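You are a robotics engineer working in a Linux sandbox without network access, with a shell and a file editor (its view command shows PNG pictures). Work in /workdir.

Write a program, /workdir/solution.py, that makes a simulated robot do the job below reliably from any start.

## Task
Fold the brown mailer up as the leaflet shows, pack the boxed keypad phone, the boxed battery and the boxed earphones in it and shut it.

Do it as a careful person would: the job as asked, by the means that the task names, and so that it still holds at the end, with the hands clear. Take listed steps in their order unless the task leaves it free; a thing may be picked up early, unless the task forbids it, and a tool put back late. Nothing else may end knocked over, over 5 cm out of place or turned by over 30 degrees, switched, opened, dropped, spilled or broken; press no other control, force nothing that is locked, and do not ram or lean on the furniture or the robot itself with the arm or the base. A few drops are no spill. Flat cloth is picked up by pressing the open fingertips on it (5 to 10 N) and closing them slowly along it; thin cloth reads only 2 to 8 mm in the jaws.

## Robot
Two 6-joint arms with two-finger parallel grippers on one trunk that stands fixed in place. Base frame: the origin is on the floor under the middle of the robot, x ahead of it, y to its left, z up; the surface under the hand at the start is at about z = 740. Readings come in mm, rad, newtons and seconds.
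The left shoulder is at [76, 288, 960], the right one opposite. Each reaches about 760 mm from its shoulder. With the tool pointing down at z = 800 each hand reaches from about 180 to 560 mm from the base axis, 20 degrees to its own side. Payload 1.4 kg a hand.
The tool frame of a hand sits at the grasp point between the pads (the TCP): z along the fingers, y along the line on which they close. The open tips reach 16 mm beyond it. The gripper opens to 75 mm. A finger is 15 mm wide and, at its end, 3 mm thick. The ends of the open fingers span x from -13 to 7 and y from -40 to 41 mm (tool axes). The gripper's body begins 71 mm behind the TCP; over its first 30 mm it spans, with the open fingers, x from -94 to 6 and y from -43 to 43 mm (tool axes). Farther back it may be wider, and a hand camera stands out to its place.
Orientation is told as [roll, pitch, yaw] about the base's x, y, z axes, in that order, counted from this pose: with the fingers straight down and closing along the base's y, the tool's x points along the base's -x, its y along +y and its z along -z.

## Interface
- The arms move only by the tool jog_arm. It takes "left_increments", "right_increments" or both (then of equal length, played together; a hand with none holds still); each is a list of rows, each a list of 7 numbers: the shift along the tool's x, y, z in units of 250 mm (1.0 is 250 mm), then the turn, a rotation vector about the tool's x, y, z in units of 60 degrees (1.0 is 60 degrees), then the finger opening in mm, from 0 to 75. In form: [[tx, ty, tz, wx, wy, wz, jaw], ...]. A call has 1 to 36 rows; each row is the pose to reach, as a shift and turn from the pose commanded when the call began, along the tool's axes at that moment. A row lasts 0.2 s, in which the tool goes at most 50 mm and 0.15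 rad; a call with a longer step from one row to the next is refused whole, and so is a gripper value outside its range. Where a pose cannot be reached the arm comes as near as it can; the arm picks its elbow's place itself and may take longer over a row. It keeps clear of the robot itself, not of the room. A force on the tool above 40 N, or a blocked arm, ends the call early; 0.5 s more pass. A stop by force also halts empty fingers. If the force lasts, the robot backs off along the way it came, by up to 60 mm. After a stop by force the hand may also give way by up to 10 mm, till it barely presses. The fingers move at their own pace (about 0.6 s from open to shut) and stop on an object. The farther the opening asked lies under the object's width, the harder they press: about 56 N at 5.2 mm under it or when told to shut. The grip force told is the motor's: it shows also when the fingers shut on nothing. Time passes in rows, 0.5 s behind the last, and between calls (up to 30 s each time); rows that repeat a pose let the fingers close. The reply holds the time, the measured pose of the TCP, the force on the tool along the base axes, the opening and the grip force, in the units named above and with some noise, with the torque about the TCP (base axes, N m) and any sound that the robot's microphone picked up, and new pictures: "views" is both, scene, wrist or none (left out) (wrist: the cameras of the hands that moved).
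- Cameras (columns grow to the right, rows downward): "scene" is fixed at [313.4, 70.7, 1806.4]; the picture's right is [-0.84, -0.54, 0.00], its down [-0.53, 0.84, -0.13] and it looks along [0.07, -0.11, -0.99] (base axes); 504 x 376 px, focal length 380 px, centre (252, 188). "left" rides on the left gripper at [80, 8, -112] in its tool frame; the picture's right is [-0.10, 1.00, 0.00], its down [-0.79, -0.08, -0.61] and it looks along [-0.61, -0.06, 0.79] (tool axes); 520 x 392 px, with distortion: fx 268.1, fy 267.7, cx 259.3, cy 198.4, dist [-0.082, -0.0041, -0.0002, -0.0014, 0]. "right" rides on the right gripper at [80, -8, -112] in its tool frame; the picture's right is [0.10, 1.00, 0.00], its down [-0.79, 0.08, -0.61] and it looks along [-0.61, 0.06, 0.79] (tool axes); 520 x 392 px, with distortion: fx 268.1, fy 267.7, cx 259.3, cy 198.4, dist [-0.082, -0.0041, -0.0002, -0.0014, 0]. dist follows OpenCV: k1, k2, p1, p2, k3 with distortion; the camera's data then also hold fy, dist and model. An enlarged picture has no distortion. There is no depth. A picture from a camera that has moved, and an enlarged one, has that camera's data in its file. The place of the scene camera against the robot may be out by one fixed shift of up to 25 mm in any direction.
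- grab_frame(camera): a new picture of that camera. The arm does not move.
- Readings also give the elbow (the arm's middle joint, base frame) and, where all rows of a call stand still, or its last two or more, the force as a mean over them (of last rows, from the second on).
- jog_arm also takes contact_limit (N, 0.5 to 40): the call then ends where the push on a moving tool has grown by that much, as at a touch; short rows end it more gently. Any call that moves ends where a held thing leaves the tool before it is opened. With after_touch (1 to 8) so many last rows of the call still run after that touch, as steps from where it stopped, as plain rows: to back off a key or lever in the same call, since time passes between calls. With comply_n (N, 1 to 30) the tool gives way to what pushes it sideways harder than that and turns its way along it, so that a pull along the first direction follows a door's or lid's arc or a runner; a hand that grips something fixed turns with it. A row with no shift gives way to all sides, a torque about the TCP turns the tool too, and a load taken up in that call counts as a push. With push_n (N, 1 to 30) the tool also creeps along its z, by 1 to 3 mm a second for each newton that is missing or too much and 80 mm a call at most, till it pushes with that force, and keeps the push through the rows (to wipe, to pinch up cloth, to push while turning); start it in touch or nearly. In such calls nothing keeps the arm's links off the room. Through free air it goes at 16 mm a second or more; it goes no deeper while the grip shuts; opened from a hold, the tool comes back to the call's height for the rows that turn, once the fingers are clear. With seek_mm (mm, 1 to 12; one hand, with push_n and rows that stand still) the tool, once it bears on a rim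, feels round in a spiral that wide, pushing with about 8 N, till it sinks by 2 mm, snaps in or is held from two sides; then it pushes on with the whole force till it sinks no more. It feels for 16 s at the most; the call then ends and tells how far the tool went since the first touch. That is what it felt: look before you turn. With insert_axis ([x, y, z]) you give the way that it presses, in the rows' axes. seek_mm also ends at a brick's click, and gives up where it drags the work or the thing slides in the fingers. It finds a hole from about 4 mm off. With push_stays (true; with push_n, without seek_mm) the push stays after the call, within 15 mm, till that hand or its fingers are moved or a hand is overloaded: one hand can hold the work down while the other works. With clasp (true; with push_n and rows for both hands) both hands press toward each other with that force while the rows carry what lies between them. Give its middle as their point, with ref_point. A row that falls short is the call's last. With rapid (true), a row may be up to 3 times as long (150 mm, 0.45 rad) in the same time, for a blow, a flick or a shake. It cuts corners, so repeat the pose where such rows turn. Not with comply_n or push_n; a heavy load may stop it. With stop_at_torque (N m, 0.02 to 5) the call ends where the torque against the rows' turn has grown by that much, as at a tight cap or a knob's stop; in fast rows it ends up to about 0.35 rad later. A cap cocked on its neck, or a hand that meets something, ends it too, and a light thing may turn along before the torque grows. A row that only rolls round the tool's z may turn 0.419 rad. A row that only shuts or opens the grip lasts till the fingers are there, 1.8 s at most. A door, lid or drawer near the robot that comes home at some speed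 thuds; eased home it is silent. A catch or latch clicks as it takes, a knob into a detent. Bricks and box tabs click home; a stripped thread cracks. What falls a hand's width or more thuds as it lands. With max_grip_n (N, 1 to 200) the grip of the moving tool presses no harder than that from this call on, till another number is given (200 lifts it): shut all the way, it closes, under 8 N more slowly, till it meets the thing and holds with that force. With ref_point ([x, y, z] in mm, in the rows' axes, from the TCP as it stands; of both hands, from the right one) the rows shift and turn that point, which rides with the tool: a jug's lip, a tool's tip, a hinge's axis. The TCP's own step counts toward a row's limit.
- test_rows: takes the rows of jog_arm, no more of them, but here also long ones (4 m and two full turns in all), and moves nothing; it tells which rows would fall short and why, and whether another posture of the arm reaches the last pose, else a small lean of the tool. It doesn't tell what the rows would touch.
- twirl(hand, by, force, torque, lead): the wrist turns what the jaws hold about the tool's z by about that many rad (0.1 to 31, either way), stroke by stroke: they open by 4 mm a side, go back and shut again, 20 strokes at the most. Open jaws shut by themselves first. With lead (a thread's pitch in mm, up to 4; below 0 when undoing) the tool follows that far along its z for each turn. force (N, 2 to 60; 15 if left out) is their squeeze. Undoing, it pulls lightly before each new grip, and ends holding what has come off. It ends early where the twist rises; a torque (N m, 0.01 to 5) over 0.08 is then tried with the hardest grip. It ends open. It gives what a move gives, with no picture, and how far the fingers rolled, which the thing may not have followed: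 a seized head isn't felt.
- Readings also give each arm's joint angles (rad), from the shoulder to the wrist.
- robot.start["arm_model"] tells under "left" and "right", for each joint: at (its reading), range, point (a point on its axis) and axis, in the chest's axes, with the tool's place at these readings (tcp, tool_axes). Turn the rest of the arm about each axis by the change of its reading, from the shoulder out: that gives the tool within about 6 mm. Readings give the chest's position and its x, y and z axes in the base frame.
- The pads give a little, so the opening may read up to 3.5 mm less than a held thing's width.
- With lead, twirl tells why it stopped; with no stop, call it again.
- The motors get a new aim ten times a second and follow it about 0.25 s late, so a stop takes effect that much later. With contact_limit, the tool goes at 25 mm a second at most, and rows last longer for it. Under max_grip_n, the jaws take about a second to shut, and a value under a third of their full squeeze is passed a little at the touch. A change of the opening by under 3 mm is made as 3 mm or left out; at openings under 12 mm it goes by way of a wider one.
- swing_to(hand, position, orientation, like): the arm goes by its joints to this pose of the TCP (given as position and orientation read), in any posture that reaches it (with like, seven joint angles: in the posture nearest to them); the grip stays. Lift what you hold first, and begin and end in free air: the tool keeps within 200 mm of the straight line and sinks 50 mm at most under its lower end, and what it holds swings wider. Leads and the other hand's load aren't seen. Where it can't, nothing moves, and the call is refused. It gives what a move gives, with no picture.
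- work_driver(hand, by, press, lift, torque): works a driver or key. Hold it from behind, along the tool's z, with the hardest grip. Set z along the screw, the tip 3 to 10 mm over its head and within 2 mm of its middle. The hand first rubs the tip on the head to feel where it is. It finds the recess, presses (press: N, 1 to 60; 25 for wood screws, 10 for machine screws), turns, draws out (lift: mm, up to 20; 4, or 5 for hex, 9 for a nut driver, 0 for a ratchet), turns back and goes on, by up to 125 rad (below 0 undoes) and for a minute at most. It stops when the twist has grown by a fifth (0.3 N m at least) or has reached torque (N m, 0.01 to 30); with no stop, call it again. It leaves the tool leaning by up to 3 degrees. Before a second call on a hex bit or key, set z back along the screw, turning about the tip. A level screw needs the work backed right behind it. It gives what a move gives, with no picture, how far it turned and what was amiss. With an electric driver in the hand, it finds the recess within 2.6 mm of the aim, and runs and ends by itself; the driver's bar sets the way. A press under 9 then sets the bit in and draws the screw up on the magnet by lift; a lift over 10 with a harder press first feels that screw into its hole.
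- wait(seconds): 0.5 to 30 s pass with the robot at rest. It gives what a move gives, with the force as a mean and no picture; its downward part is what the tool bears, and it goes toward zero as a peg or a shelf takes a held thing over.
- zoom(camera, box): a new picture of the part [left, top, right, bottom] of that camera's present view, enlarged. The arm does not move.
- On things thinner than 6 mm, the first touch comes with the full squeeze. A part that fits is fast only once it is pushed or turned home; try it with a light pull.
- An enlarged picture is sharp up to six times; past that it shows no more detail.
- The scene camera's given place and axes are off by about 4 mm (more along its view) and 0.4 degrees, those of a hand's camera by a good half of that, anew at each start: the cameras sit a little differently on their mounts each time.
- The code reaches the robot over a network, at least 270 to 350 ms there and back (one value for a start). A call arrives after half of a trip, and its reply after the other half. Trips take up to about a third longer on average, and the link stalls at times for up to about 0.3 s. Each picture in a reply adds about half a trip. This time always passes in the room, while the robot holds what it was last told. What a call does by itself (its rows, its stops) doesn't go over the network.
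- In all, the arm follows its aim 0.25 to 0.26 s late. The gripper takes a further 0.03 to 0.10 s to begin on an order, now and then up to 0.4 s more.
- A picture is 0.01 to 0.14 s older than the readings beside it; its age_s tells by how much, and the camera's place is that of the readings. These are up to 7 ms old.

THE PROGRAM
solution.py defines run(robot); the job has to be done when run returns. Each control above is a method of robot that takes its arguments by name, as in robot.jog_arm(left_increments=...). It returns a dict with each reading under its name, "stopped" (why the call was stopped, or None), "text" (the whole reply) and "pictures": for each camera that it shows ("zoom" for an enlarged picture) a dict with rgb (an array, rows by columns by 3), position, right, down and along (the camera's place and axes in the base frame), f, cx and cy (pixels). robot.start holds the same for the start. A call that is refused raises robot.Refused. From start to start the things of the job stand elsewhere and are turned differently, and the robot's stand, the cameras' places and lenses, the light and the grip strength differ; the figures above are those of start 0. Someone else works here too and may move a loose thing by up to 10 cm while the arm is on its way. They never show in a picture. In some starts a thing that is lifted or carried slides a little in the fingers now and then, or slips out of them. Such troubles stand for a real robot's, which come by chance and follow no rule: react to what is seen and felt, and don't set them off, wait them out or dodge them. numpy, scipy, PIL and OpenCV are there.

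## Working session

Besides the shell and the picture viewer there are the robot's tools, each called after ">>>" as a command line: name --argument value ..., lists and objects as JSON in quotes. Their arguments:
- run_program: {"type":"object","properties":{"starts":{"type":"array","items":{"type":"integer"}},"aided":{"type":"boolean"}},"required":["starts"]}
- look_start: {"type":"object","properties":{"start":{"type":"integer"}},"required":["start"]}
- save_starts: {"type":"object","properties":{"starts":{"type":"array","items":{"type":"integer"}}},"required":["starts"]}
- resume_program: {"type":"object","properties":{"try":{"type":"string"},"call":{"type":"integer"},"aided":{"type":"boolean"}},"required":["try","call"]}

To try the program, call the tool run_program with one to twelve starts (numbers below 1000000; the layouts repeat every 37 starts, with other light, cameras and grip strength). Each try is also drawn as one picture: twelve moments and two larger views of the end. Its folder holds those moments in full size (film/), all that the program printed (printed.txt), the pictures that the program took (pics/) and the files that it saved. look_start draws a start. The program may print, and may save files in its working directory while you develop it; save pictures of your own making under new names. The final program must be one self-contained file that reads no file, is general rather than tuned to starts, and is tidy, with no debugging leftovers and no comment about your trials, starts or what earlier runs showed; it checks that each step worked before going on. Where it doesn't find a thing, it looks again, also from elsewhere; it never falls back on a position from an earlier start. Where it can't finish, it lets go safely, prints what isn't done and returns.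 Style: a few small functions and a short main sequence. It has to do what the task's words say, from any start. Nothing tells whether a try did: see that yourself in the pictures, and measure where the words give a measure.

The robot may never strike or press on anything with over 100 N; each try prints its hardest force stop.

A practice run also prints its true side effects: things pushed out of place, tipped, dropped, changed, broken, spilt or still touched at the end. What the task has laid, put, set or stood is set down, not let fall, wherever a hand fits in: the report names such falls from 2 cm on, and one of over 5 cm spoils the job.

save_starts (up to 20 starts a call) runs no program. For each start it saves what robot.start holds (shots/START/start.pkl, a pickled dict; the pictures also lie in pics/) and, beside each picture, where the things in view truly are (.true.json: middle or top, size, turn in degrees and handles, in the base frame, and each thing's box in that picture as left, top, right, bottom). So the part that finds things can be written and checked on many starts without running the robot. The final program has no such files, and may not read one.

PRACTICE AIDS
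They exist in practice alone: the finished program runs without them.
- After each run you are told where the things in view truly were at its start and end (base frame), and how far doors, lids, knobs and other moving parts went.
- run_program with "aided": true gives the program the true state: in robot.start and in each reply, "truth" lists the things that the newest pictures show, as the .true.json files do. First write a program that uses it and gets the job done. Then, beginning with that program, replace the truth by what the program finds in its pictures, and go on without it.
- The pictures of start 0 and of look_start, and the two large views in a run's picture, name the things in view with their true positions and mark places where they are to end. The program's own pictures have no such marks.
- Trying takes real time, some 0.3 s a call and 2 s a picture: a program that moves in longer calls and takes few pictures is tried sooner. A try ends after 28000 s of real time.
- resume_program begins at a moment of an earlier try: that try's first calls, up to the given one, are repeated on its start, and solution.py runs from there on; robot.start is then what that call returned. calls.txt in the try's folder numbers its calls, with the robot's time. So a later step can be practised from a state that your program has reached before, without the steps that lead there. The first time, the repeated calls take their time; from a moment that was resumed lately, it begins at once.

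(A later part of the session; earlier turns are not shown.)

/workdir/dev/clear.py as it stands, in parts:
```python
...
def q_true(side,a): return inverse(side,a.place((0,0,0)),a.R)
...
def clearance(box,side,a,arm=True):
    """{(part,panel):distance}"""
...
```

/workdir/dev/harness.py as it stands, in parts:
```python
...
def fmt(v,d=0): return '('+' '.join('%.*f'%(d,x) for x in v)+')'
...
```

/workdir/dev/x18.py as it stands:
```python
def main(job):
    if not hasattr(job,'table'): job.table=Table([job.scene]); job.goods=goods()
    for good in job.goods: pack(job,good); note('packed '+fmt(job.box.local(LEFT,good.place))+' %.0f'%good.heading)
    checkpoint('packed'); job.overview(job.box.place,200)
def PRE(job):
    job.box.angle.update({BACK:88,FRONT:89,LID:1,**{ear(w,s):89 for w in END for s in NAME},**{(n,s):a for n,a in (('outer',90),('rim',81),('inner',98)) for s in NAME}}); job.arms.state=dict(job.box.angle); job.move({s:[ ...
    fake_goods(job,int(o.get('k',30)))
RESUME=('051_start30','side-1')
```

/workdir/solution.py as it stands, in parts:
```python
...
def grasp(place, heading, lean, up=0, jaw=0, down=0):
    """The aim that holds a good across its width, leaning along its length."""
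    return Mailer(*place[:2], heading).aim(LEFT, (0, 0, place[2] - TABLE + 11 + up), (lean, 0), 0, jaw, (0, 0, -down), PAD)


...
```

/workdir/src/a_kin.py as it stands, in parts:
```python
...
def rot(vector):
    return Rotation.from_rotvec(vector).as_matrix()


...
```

```bash
cd /workdir && python - <<'E'
import pickle
L=pickle.load(open('runs/053_start30/log.pkl','rb'))
for r in L:
    if r['n'] in (409,410,423,424,438): print(r['n'],r['stopped'],*[r[k] for k in ('left_position','left_orientation','left_force','left_grip_width','left_joint angles')],r.get('heard'))
E
ls runs/053_start30/pics | grep png | tr '\n' ' '; grep -n "^41[0-3]\|^409" runs/053_start30/calls.txt | cut -c1-200
cat > dev/x19.py <<'E'
def main(job):
    for lean in (15,25,35):
      for tilt in (7,12):
        b=job.box; out=[]
        for z in (60,35,15,3):
            aim=grasp(b.place+[2,0,z],-90,lean,jaw=54); aim.R=rot(np.radians([0,-tilt,0]))@aim.R
            c=clearance(b,1,aim); out.append(' '.join('%s-%s%.0f'%(*k,v) for k,v in c.items() if v<10 and k[1] not in('flo','table')))
        print(lean,tilt,fmt(q_true(1,aim)[0],2),*out,sep=' | ')
E
sed -n '/^def PRE/,$p' dev/x18.py >> dev/x19.py; ./dry x19 at=430,-10,0
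```

```text
409 None [566.4, 325.5, 787.0] [0.059, -0.45, -0.885] [0.1, 1.0, -2.7] 53.3 [-0.093, 0.892, 0.0, 1.326, 0.609, 1.237, -0.911] None
410 stopped in row 17 (left hand): the force on the tool passed its limit at 40 N (the readings are from after the stop); the commanded pose is now the measured one [439.7, -19.4, 812.0] [0.22, -0.461, -1.702] [0.5, 0.2, 0.2] 52.9 [0.681, 0.712, 0.0, 1.576, 0.414, 1.312, -0.911] None
423 None [439.4, 192.4, 789.9] [0.068, -0.424, -1.658] [-5.0, 0.2, 0.0] 53.3 [0.209, 0.581, 0.0, 1.857, 0.574, 1.161, -1.407] None
424 stopped in row 5 (left hand): the held thing left the tool; the commanded pose is now the measured one [444.3, 198.2, 855.2] [0.21, -0.419, -1.698] [-0.3, -0.3, 0.4] 0.0 [0.199, 0.372, 0.0, 1.901, 0.609, 1.178, -1.401] None
438 None [436.0, -18.3, 799.4] [0.207, -0.456, -1.693] [0.1, 0.2, 0.2] 53.3 [0.684, 0.731, 0.0, 1.595, 0.386, 1.314, -0.902] None
462_left.png 462_right.png 463_left.png 463_right.png 464_zoom.png 465_left.png 465_right.png 467_left.png 473_left.png 473_right.png 475_left.png 475_right.png 478_left.png 478_right.png 479_zoom.png 480_left.png 480_right.png 482_left.png 488_left.png 488_right.png 490_left.png 490_right.png 492_left.png 492_right.png 494_zoom.png 495_left.png 495_right.png 497_left.png 504_left.png 504_right.png 506_left.png 506_right.png 507_zoom.png 508_zoom.png 509_left.png 509_right.png 511_right.png 519_left.png 519_right.png 521_left.png 521_right.png 522_zoom.png 523_left.png 523_right.png 525_right.png 533_left.png 533_right.png 409:409 794.6 s jog_arm
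410:410 799.1 s jog_arm
411:411 801.8 s jog_arm
412:412 804.1 s jog_arm
413:413 807.4 s jog_arm
15 | 7 | (0.72 0.89 1.42 0.56 1.45 -0.85) |  | arm-tuc6 | fing-fro10 arm-tuc5 | fing-fro4 arm-tuc5
15 | 12 | (0.74 0.84 1.53 0.44 1.52 -0.85) |  |  | fing-fro4 | fing-fro-2 body-fro5
25 | 7 | (0.67 0.81 1.60 0.36 1.30 -0.88) |  | arm-tuc6 | fing-fro8 arm-tuc5 | fing-fro3 body-fro9 arm-tuc4
25 | 12 | (0.69 0.77 1.70 0.23 1.36 -0.88) |  |  | fing-fro2 | fing-fro-2 body-fro4
35 | 7 | (0.61 0.76 1.75 0.16 1.15 -0.90) |  | arm-tuc5 | fing-fro5 arm-tuc3 | fing-fro3 body-fro9 arm-tuc3
35 | 12 | (0.63 0.73 1.84 0.04 1.20 -0.90) |  |  | fing-fro0 body-fro7 | fing-fro-2 body-fro4
rows 7 aims 1
```

```bash
cd /workdir && ls && wc -l src/*.py && cat mk dry && cat src/a_kin.py src/b_arm.py
```

```text
__pycache__
dev
dry
mk
pics
runs
shots
solution.py
src
start0
   84 src/a_kin.py
  131 src/b_arm.py
   68 src/c_box.py
  333 src/d_see.py
  161 src/e_job.py
  249 src/f_fold.py
   94 src/g_sides.py
  185 src/h_goods.py
   33 src/i_lid.py
 1338 total
#!/bin/bash
# ./mk x1 : build solution.py from an experiment
cd /workdir; cat src/*.py dev/harness.py dev/$1.py dev/runner.py > solution.py; python -m py_compile solution.py
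#!/usr/bin/env python
import sys; sys.path.insert(0,'/workdir/dev')
from dry import *
checkpoint=lambda n:None
true_angles=lambda r:{}
import builtins,dry as _d; _d.checkpoint=checkpoint
exec(compile(open('/workdir/dev/%s.py'%sys.argv[1]).read(),'x','exec'))
o=dict(a.split('=') for a in sys.argv[2:])
box=Mailer(*eval(o.get('at','440,18,-3.9')))
box.angle.update(globals().get('ASSUME',{}))
arms=DryArms(box)
PEAK={}; CAMS=[]
def EXPECT(s,f,r):
    if s.box.angle[f]>75: return s.box.angle[f]
    pk=max([a[2][f] for a in s.arms.all]); return max(np.interp(pk,[0,8,14,37,64,125,160,172],[0,0,3,14,26,66,86,92]),0) if pk>s.box.angle[f] else s.box.angle[f]
class DrySight:
    def __getattr__(s,k): return lambda *a,**k:300
class DryJob(Job):
    def __init__(s): s.arms=arms; s.box=box; s.sight=DrySight(); s.scene=None
    def look(s,ways): s.move(ways); return 500
    def move(s,ways,step=40,**k): s.arms.move(ways,step)
    def follow(s,ways,*a,**k): s.arms.move(ways,9); return True
    def measure(s,ways,folds): s.move(ways); s.box.angle.update({f:EXPECT(s,f,r) for f,r in folds.items()}); s.arms.state=dict(s.box.angle); CAMS.extend(camview(s.box,k,w[-1]) for k,w in ways.items() if 'cam' in o)
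    def overview(s,*a): return None
    def views(s,ways): s.move(ways); CAMS.extend(camview(s.box,k,w[-1]) for k,w in list(ways.items())[:1] if 'cam' in o); return [None]
job=DryJob()
def fake_goods(job,k):
    import pickle,json
    job.table=Table([View(pickle.load(open(f'/workdir/shots/{k}/start.pkl','rb'))['pictures']['scene'])]); job.goods=goods()
    T={t['name'].split()[-1]:t for t in json.load(open(f'/workdir/shots/{k}/pics/000_scene.true.json'))['things']}
    for g in job.goods: g.place=np.r_[T[g.name]['centre'][:2],TABLE]; g.heading=T[g.name]['yaw']; g.misfit=0
    def seen(job,g,v,h=0):
        job.arms[1].width=job.arms[-1].width=g.size[1]-2
        if h: g.place=job.box.place.copy()
        return True
    _d.seen_in=seen
    return T
if 'PRE' in globals(): PRE(job)
globals()[o.get('f','main')](job)
for k,rec,_ in arms.out:
    if rec: print(k,*[t for v,t in rec.values()])
print('rows',arms.rowcount,'aims',len(arms.all))
if 'show' in o: arms.show(eval(o['show']+','),**({'views':eval(o['views'])} if 'views' in o else {}),scale=float(o.get('scale',.8)))
if 'cam' in o: mont(CAMS,'/workdir/dev/a.png',4)
"""Fold a flat mailer into a box, pack three boxed goods in it and shut it."""
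import re
from dataclasses import dataclass, replace

import cv2
import numpy as np
from scipy.ndimage import map_coordinates
from scipy.spatial.transform import Rotation

TABLE = 740.0
LEFT, RIGHT = 1, -1
NAME = {LEFT: "left", RIGHT: "right"}
UP = np.array([0.0, 0.0, 1.0])


class Failed(Exception):
    """A step did not work and cannot be put right."""


def unit(v):
    return np.asarray(v, float) / np.linalg.norm(v)


def rot(vector):
    return Rotation.from_rotvec(vector).as_matrix()


def rotvec(matrix):
    return Rotation.from_matrix(matrix).as_rotvec()


def yaw(degrees):
    return rot(UP * np.radians(degrees))


def sincos(degrees):
    return np.sin(np.radians(degrees)), np.cos(np.radians(degrees))


def axes(aim, lens):
    """Tool axes: fingers along `aim`, the hand's camera on the side of `lens`."""
    z = unit(aim)
    y = unit(np.cross(z, lens))
    return np.c_[np.cross(y, z), y, z]


# ---------------------------------------------------------------- arm kinematics

LOW = np.array([-2.583, -1.536, 0.035, -1.536, 0.035, -2.059])
HIGH = np.array([3.019, 2.059, 3.054, 1.536, 3.107, 2.059])
STIFFNESS = np.array([80, 80, 80, 10, 10, 10]) * 1e3        # N mm per rad


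def forward(side, q):
    """Tool place, tool axes, and a point on and the direction of each joint's axis."""
    points = np.array([[60, 300, 919], [80, 300, 960], [80, 300, 1224], [20, 300, 1469],
                       [20, 300, 1543], [20, 300, 1543], [64, 133.7, 1543]]) * [1, side, 1]
    hinges = np.array([[0, 0, -side], [0, 1, 0], [0, 1, 0], [0, 1, 0], [-side, 0, 0], [0, 1, 0.0]])
    R, p = np.eye(3), np.zeros(3)
    for i, turn in enumerate(rot(hinges * q[:, None])):
        place = R @ points[i] + p
        hinges[i] = R @ hinges[i]
        R = R @ turn
        p, points[i] = place - R @ points[i], place
    return R @ points[6] + p, R @ [[1, 0, 0], [0, 0, -side], [0, side, 0]], points[:6], hinges


def inverse(side, p, R):
    """Joint angles for a tool pose, and how far (rad) they stay from the arm's limits."""
    wrist = p - R @ [44, 0, 166.3] - [60, 300 * side, 960]
    bearing = np.arctan2(wrist[1], wrist[0])
    x, _, z = (rot(-bearing * UP) @ R).T
    pitch = (np.arctan2(z[0], z[2]) + 0.5) % (2 * np.pi) - 0.5
    q5 = np.arccos(np.clip(-side * z[1], -1, 1))
    x = rot([side * q5, 0, 0]) @ rot([0, -pitch, 0]) @ x
    out = np.hypot(*wrist[:2]) - 20 - 74 * np.sin(pitch)
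    rise = wrist[2] - 74 * np.cos(pitch)
    stretch = (out ** 2 + rise ** 2 - 264 ** 2 - 252.24 ** 2) / (2 * 264 * 252.24)
    bend = np.arccos(np.clip(stretch, -1, 1))
    q2 = np.arctan2(out, rise) - np.arctan2(252.24 * np.sin(bend), 264 + 252.24 * np.cos(bend))
    q3 = bend + np.arctan2(60, 245)
    q = np.array([-side * bearing, q2, q3, pitch - q2 - q3, q5, np.arctan2(-x[2], x[0])])
    return q, min(*(q - LOW), *(HIGH - q), 2 * (0.97 - stretch))


# ---------------------------------------------------------------- moving the arms

TIP = (1.0, 0.0, 16.0)                                       # between the fingertips, tool axes


@dataclass
class Aim:
    """The tool's point `tip` is at `point` and presses there with `force`."""
    point: np.ndarray
    R: np.ndarray
    jaw: float
    tip: tuple = TIP
    force: np.ndarray = (0.0, 0.0, 0.0)

    def place(self, tip):
        return self.point + self.R @ np.subtract(tip, self.tip)

    def toward(self, other, share):
        start = self.place(other.tip)
        return replace(other, point=start + share * (other.point - start),
                       R=rot(share * rotvec(other.R @ self.R.T)) @ self.R,
                       force=self.force + share * np.subtract(other.force, self.force))


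class Arm:
    """One arm. `error` holds its joints' offsets (6), a shift (3) and its camera's seat (6)."""

    def __init__(self, side, reply):
        self.side, self.name, self.error = side, NAME[side], np.zeros(15)
        self.aim, self.extra = None, np.zeros(3)
        self.read(reply, True)

    def read(self, reply, halted=False):
        R = Rotation.from_euler("xyz", reply[self.name + "_orientation"]).as_matrix() * [-1, 1, -1]
        pose = np.array(reply[self.name + "_position"], float), R
        self.q = inverse(self.side, *pose)[0]
        self.width = reply[self.name + "_grip_width"]
        if halted:
            self.command = pose
            p, R = self.pose()
            self.aim = Aim(p + R @ TIP, R, self.aim.jaw if self.aim else 75)

    def pose(self):
        p, R, _, _ = forward(self.side, self.q + self.error[:6])
        return p + self.error[6:9], R

    def tip(self):
        p, R = self.pose()
        return p + R @ self.aim.tip

    def force(self):
        """What the tip presses with, from how far the soft joints lag their command."""
        p, R, points, hinges = forward(self.side, self.q + self.error[:6])
        weight = 1 / np.array([350, 600, 600, 80, 60, 60])
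        levers = np.cross(hinges, p + R @ self.aim.tip - points)
        torque = STIFFNESS * (inverse(self.side, *self.command)[0] - self.q)
        return np.linalg.lstsq(levers * weight[:, None], torque * weight, rcond=None)[0]

    def force_for(self, shift):
        """The force that would shift the tip by this much."""
        p, R, points, hinges = forward(self.side, self.q + self.error[:6])
        levers = np.cross(hinges, p + R @ self.aim.tip - points)
        return np.linalg.solve(levers.T / STIFFNESS @ levers, shift)

    def joints_for(self, aim):
        """The joint command under which the soft arm settles at the aim."""
        q, _ = inverse(self.side, aim.place((0, 0, 0)) - self.error[6:9], aim.R)
        p, R, points, hinges = forward(self.side, q)
        q = q - self.error[:6] + np.cross(hinges, p + R @ aim.tip - points) @ aim.force / STIFFNESS
        return np.clip(q, LOW + 0.01, HIGH - 0.01)


def gap(a, b, shift, turn):
    """How many steps of the given sizes lie between two poses."""
    return int(np.ceil(max(np.linalg.norm(a[0] - b[0]) / shift, np.linalg.norm(rotvec(a[1] @ b[1].T)) / turn, 1)))


class Arms:
    def __init__(self, robot):
        self.robot, self.reply, self.clicks = robot, robot.start, 0
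        self.arm = {side: Arm(side, robot.start) for side in NAME}

    def __getitem__(self, side):
        return self.arm[side]

    def rows(self, ways, step):
        """Tool pose, jaw width and number of the aim ahead, row by row; the hands reach their n-th aims together."""
        rows = {side: [(*self[side].command, 0, 0)] for side in ways}
        for n in range(max(map(len, ways.values()))):
            legs = {side: (self[side].aim, way[min(n, len(way) - 1)]) for side, way in ways.items()}
            parts = max(max(gap((a.place(b.tip), a.R), (b.point, b.R), step, 0.125),
                            int(np.ceil(np.linalg.norm(np.subtract(a.force, b.force)) / 2.5))) for a, b in legs.values())
            for share in np.arange(1, parts + 1) / parts:
                ends = {side: forward(side, self[side].joints_for(a.toward(b, share)))[:2] for side, (a, b) in legs.items()}
                count = max(gap(rows[side][-1], ends[side], 48, 0.145) for side in ways)
                for side, (p, R) in ends.items():
                    p0, R0, _, _ = rows[side][-1]
                    rows[side] += [(p0 + (p - p0) * k, rot(rotvec(R @ R0.T) * k) @ R0, legs[side][1].jaw, n)
                                   for k in np.arange(1, count + 1) / count]
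            for side in ways:
                self[side].aim = legs[side][1]
        return {side: path[1:] for side, path in rows.items()}

    def move(self, ways, step=40, views="none", carrying=False):
        """Move the hands through lists of aims, `step` mm a row. False if the move was stopped.
        Card that yields between the fingers is no reason to stop, unless something is being carried."""
        rows = self.rows(ways, step)
        lead = next(iter(rows.values()))
        for first in range(0, len(lead), 36):
            increments = {}
            for side, path in rows.items():
                (p0, R0), part = self[side].command, path[first:first + 36]
                increments[NAME[side] + "_increments"] = [
                    np.r_[R0.T @ (p - p0) / 250, rotvec(R0.T @ R) / np.radians(60), jaw].tolist() for p, R, jaw, _ in part]
                self[side].command = part[-1][:2]
            self.reply = self.robot.jog_arm(views=views if first + 36 >= len(lead) else "none", **increments)
            stopped, short = self.reply["stopped"], "out of reach" in self.reply["text"]
            self.clicks += str(self.reply.get("heard")).count("click")
            aims = {side: [self[side].aim] for side in NAME}
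            for side in NAME:
                self[side].read(self.reply, stopped or short and side in ways)
            yielded = re.search(r"row (\d+).*left the tool", stopped or "")
            if yielded and not carrying:
                n = lead[min(first + int(yielded[1]), len(lead)) - 1][3]
                holding = {side: way for side, way in aims.items() if side not in ways}
                return ((not holding or self.move(holding, step)) and
                        self.move({side: way[min(n, len(way) - 1):] for side, way in ways.items()}, step, views))
            if stopped or short:
                return False
        return True
```

```bash
cd /workdir && cat src/c_box.py src/e_job.py
```

```text
# ---------------------------------------------------------------- the mailer
# Its frame: origin under the middle of the floor, x toward the lid, y to the left.
# A panel is (name, side); its points are given as they lie in the flat blank, for the left side.

CARD = 3.0
CREASES = {                                 # name: (parent, a point of the crease, way to the free edge)
    "front": ("floor", (-59, 0), (-1, 0)), "back": ("floor", (59, 0), (1, 0)),
    "lid": ("back", (122.1, 0), (1, 0)), "tuck": ("lid", (236.6, 0), (1, 0)),
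    "front ear": ("front", (0, 95), (0, 1)), "back ear": ("back", (0, 95), (0, 1)),
    "outer": ("floor", (0, 98.2), (0, 1)), "rim": ("outer", (0, 161.3), (0, 1)),
    "inner": ("rim", (0, 168.1), (0, 1)), "wing": ("lid", (0, 87), (0, 1))}
MIDDLE = {                                  # left halves of the outlines
    "floor": [(-59, 98.2), (59, 98.2)],
    "front": [(-111, 0.1), (-114, 8), (-122, 11), (-122, 95), (-59, 95)],
    "back": [(59, 95), (122.1, 95)],
    "lid": [(122.1, 87.8), (236.6, 87.8)],
    "tuck": [(236.6, 82.3), (272, 82.3), (283, 79), (290, 73), (293, 64)]}
SIDED = {
    "front ear": [(-62, 95), (-119.5, 95), (-119, 122.7), (-104, 149.5), (-62, 149.5)],
    "back ear": [(62, 95), (62, 149.5), (104, 149.5), (119, 122.7), (119.5, 95)],
    "outer": [(-60.5, 98.2), (-60.5, 161.3), (60.5, 161.3), (60.5, 98.2)],
    "rim": [(-56.4, 161.3), (-56.4, 168.1), (56.4, 168.1), (56.4, 161.3)],
    "inner": [(-56.2, 168.1), (-53.5, 229), (-43, 229), (-41, 231), (-21, 231), (-19, 229),
              (19, 229), (21, 231), (41, 231), (43, 229), (53.5, 229), (56.2, 168.1)],
    "wing": [(123, 87), (125, 95), (131, 106), (145, 122.3), (158.5, 132.3), (172.6, 140.7), (211, 140.7), (229.7, 87)]}
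OUTLINES = {(name, 0): np.array(half + [(x, -y) for x, y in half[::-1]]) for name, half in MIDDLE.items()}
OUTLINES.update({(name, side): np.array(points)[::side] * [1, side] for name, points in SIDED.items() for side in NAME})


class Mailer:
    """Where the mailer stands and how far (degrees) each crease is folded."""

    def __init__(self, x, y, heading):
        self.place, self.heading = np.array([x, y, TABLE]), heading
        self.angle = {panel: 0.0 for panel in OUTLINES if panel[0] != "floor"}

    def folded(self, angles):
        """The mailer as it would be with some creases at other angles."""
        other = Mailer(*self.place[:2], self.heading)
        other.angle = {**self.angle, **angles}
        return other

    def frame(self, name, side=0):
        """Turn and shift that take a panel from the flat blank to its place in the mailer's frame."""
        if name == "floor":
            return np.eye(3), np.zeros(3)
        parent, (x, y), (dx, dy) = CREASES[name]
        side *= name in SIDED
        R, p = self.frame(parent, side)
        pivot = np.array([x, y * side, CARD / 2])
        turn = rot(np.radians(self.angle[name, side]) * np.array([dy * side, -dx, 0.0]))
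        return R @ turn, p + R @ (pivot - turn @ pivot)

    def aim(self, side, point, lean=(0, 0), twist=0, jaw=0, force=(0, 0, 0), tip=TIP, on="floor", roll=0):
        """An aim for a hand, told as for the left one. Point and force ride on the panel `on`;
        the hand is twisted about the upright, its fingers lean toward x and y, and it rolls about y (degrees)."""
        mirror, world = np.array([1, side, 1]), yaw(self.heading)
        R, p = self.frame(on, side)
        tool = rot(np.radians([0, roll, 0])) @ rot(np.radians([lean[1] * side, -lean[0], 0])) @ yaw(twist * side) * [-1, 1, -1]
        return Aim(self.place + world @ (R @ (point * mirror) + p), world @ tool, jaw,
                   tuple(tip * mirror), world @ R @ (force * mirror))

    def local(self, side, point, on="floor"):
        """A point of the room in the terms of `aim`."""
        R, p = self.frame(on, side)
        return R.T @ (yaw(-self.heading) @ (point - self.place) - p) * [1, side, 1]


# ---------------------------------------------------------------- the work place

class Job:
    """The robot's arms and sight, and the mailer."""

    def __init__(self, robot):
        self.robot, self.arms = robot, Arms(robot)
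        self.scene = View(robot.start["pictures"]["scene"])
        self.box = Mailer(*find_blank(self.scene))
        self.sight = Sight(self.arms, self.box)
        self.table, self.goods = Table([self.scene]), goods()

    def move(self, ways, step=40, steady=False, **options):
        for side in ways:
            self.arms[side].extra = self.arms[side].extra * steady
        if not self.arms.move(ways, step, **options):
            raise Failed("an arm met something unforeseen")

    def follow(self, ways, firm, step=9, most=12, slack=4):
        """Move in short steps; the `firm` hands make up for their lag, with up to `most` N. False if they cannot."""
        arms = self.arms
        last = {side: replace(arms[side].aim, force=arms[side].aim.force - arms[side].extra) for side in ways}
        for n in range(max(map(len, ways.values()))):
            goal = {side: way[min(n, len(way) - 1)] for side, way in ways.items()}
            parts = max(gap((last[side].place(aim.tip), last[side].R), (aim.point, aim.R), step, 0.25) for side, aim in goal.items())
            for share in np.arange(1, parts + 1) / parts:
                aims = {side: last[side].toward(aim, share) for side, aim in goal.items()}
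                for _ in range(4):
                    self.move({side: [replace(aim, force=aim.force + arms[side].extra)] for side, aim in aims.items()}, step / 2, steady=True)
                    lag = {side: aims[side].point - arms[side].tip() for side in firm}
                    for side in firm:
                        force = arms[side].aim.force + 0.8 * arms[side].force_for(lag[side])
                        arms[side].extra = force * min(1, most / np.linalg.norm(force)) - aims[side].force
                    if max(map(np.linalg.norm, lag.values())) < slack:
                        break
                if max(map(np.linalg.norm, lag.values())) > 4 * slack:
                    return False
            last = goal
        return True

    def views(self, ways):
        """Move the hands and take their cameras' pictures once they are at rest."""
        self.move({side: way + way[-1:] * 2 for side, way in ways.items()}, views="wrist")
        return [View(self.arms.reply["pictures"][NAME[side]], self.arms[side]) for side in ways]

    def look(self, ways):
        return sum(map(self.sight.fit, self.views(ways)))

    def measure(self, ways, folds):
        """Find the mailer, and the angles of these creases within their ranges, from the ends of the ways."""
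        if self.sight.search(self.views(ways), folds) < 40:
            raise Failed("the mailer is not where it was")

    def overview(self, middle, radius):
        """An enlarged view by the scene camera of the room around a point."""
        self.sight.adopt(self.sight.gather(), self.scene)
        rows, columns = self.scene.project(middle + radius * np.r_[np.eye(3)[:2], -np.eye(3)[:2]])
        height, width = self.scene.brown.shape
        half = np.hypot(rows[0] - rows[2], columns[0] - columns[2]) / 2 * np.array([width / height, 1])
        centre = np.array([columns.mean(), rows.mean()])
        box = np.clip([centre - half, centre + half], 0, [width, height]).ravel()
        view = View(self.robot.zoom(camera="scene", box=[int(edge) for edge in box])["pictures"]["zoom"])
        self.sight.adopt(self.sight.gather(), view)
        return view


def parked(side, height=160):
    return Aim(np.array([270, 330.0 * side, TABLE + height]), yaw(0) * [-1, 1, -1], 0)


LOOKOUTS = [((-60, 170, 120), (0, -15), 0), ((70, 140, 80), (10, -55), 10), ((30, 110, 80), (0, -68), 0),
            ((-50, 130, 150), (20, -10), 20), ((20, 130, 90), (40, -10), -90), ((40, 120, 90), (30, 0), 0)]


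def calibrate(job):
    """Learn the arms' errors by viewing the flat blank in many postures."""
    seen = job.sight.fit(job.scene)
    for side in NAME:
        seen += job.sight.fit(View(job.robot.start["pictures"][NAME[side]], job.arms[side]))
    job.look({side: [parked(side, 200)] for side in NAME})
    job.sight.fit(job.overview(job.box.place, 300))
    around = Mailer(400, 0, 0)
    seen = [job.look({side: [around.aim(side, *lookout)] for side in NAME}) for lookout in LOOKOUTS]
    if np.median(seen) < 150:
        raise Failed("the mailer is not to be found")


PIVOT = np.array([50.0, 0, 0])                               # middle of the least circle around the blank
SPOTS = np.array([(x, y, 0) for x in range(-105, 290, 20) for y in range(-210, 211, 20)
                  if (PATTERN[y + 286:y + 315, x + 286:x + 315] >= 0).mean() > 0.93])


def between(start, goal, share):
    """The blank on its way from one place to another."""
    heading = start.heading + share * ((goal.heading - start.heading + 180) % 360 - 180)
    a, b = (box.place + yaw(box.heading) @ PIVOT for box in (start, goal))
    return Mailer(*(a + share * (b - a) - yaw(heading) @ PIVOT)[:2], heading)


def pins(job, stages):
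    """Two spots far apart on the blank that the left and the right hand can follow through the stages."""
    paths = np.array([box.place + SPOTS @ yaw(box.heading).T for box in stages])
    ease = {}
    for side in NAME:
        reach = np.linalg.norm(paths[..., :2] - [60, 300 * side], axis=2)
        ease[side] = np.minimum(np.minimum(reach - 240, 490 - reach), job.table.inside(paths) - 15).min(0)
    apart = np.linalg.norm(SPOTS[:, None] - SPOTS, axis=2)
    aside = (paths[:, :, None, 1] - paths[:, None, :, 1]).min(0) - 150
    ease = np.minimum(np.minimum(ease[LEFT][:, None], ease[RIGHT]), aside)
    score = np.where(ease > 0, np.minimum(apart, 330) + np.minimum(ease, 30), 0)
    left, right = np.unravel_index(score.argmax(), score.shape)
    return {LEFT: SPOTS[left], RIGHT: SPOTS[right]} if score.max() > 220 else None


def drag(job, stages, spots, press=7.0):
    """Two fingertips press on spots of the flat card and take it through the stages."""
    box, ways = job.box, {}
    for side, spot in spots.items():
        path = np.array([stage.place + yaw(stage.heading) @ spot for stage in stages]) + 4 * UP
        pulls = [(press * 0.42 + 0.2) * unit(step) for step in np.gradient(path, axis=0) + 1e-6]
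        tool = Mailer(0, 0, 0).aim(side, (0, 0, 0), (10, -10), -30).R
        down = [(path[0] + 50 * UP, 0 * UP), (path[0] + 10 * UP, 0 * UP), (path[0], -UP), (path[0], -press * UP)]
        along = [(point, pull - press * UP) for point, pull in zip(path, pulls)]
        up = [(path[-1], -press * UP), (path[-1], -press * UP), (path[-1] + 5 * UP, 0 * UP), (path[-1] + 50 * UP, 0 * UP)]
        ways[side] = [Aim(point, tool, 0, TIP, force) for point, force in down + along + up]
    job.move({side: way[:2] for side, way in ways.items()})
    job.move({side: way[2:] for side, way in ways.items()}, 14)
    box.place, box.heading = stages[-1].place, stages[-1].heading


def stroke(job, goal):
    """Drag the blank as far toward the goal as the hands can follow it in one go."""
    for share in (1, 0.7, 0.5, 0.35, 0.25, 0.15):
        stages = [between(job.box, goal, part) for part in np.linspace(0, share, 9)]
        spots = pins(job, stages) if abs(stages[-1].heading - job.box.heading) < 70 else None
        if spots:
            return drag(job, stages, spots)
    raise Failed("the mailer lies out of reach")


def find_again(job):
    """Find the flat blank anew, with the hands out of the way."""
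    box = job.box
    job.move({side: [parked(side)] for side in NAME})
    view = job.overview(box.place, 380)
    box.place[0], box.place[1], box.heading = find_blank(view)
    job.sight.unsettle(POSE, [5, 5, 2])
    if job.sight.fit(view) < 80:
        raise Failed("the mailer is not to be found")


def place_blank(job, goal):
    box = job.box
    for _ in range(10):
        if np.linalg.norm(goal.place - box.place) < 12 and abs((goal.heading - box.heading + 180) % 360 - 180) < 4:
            return
        stroke(job, goal)
        meant = box.place.copy(), box.heading; find_again(job); note('drag meant %s %.0f saw %s %.1f' % (fmt(meant[0][:2]), meant[1], fmt(box.place[:2], 1), box.heading))
    raise Failed("the mailer does not slide to the work place")
```

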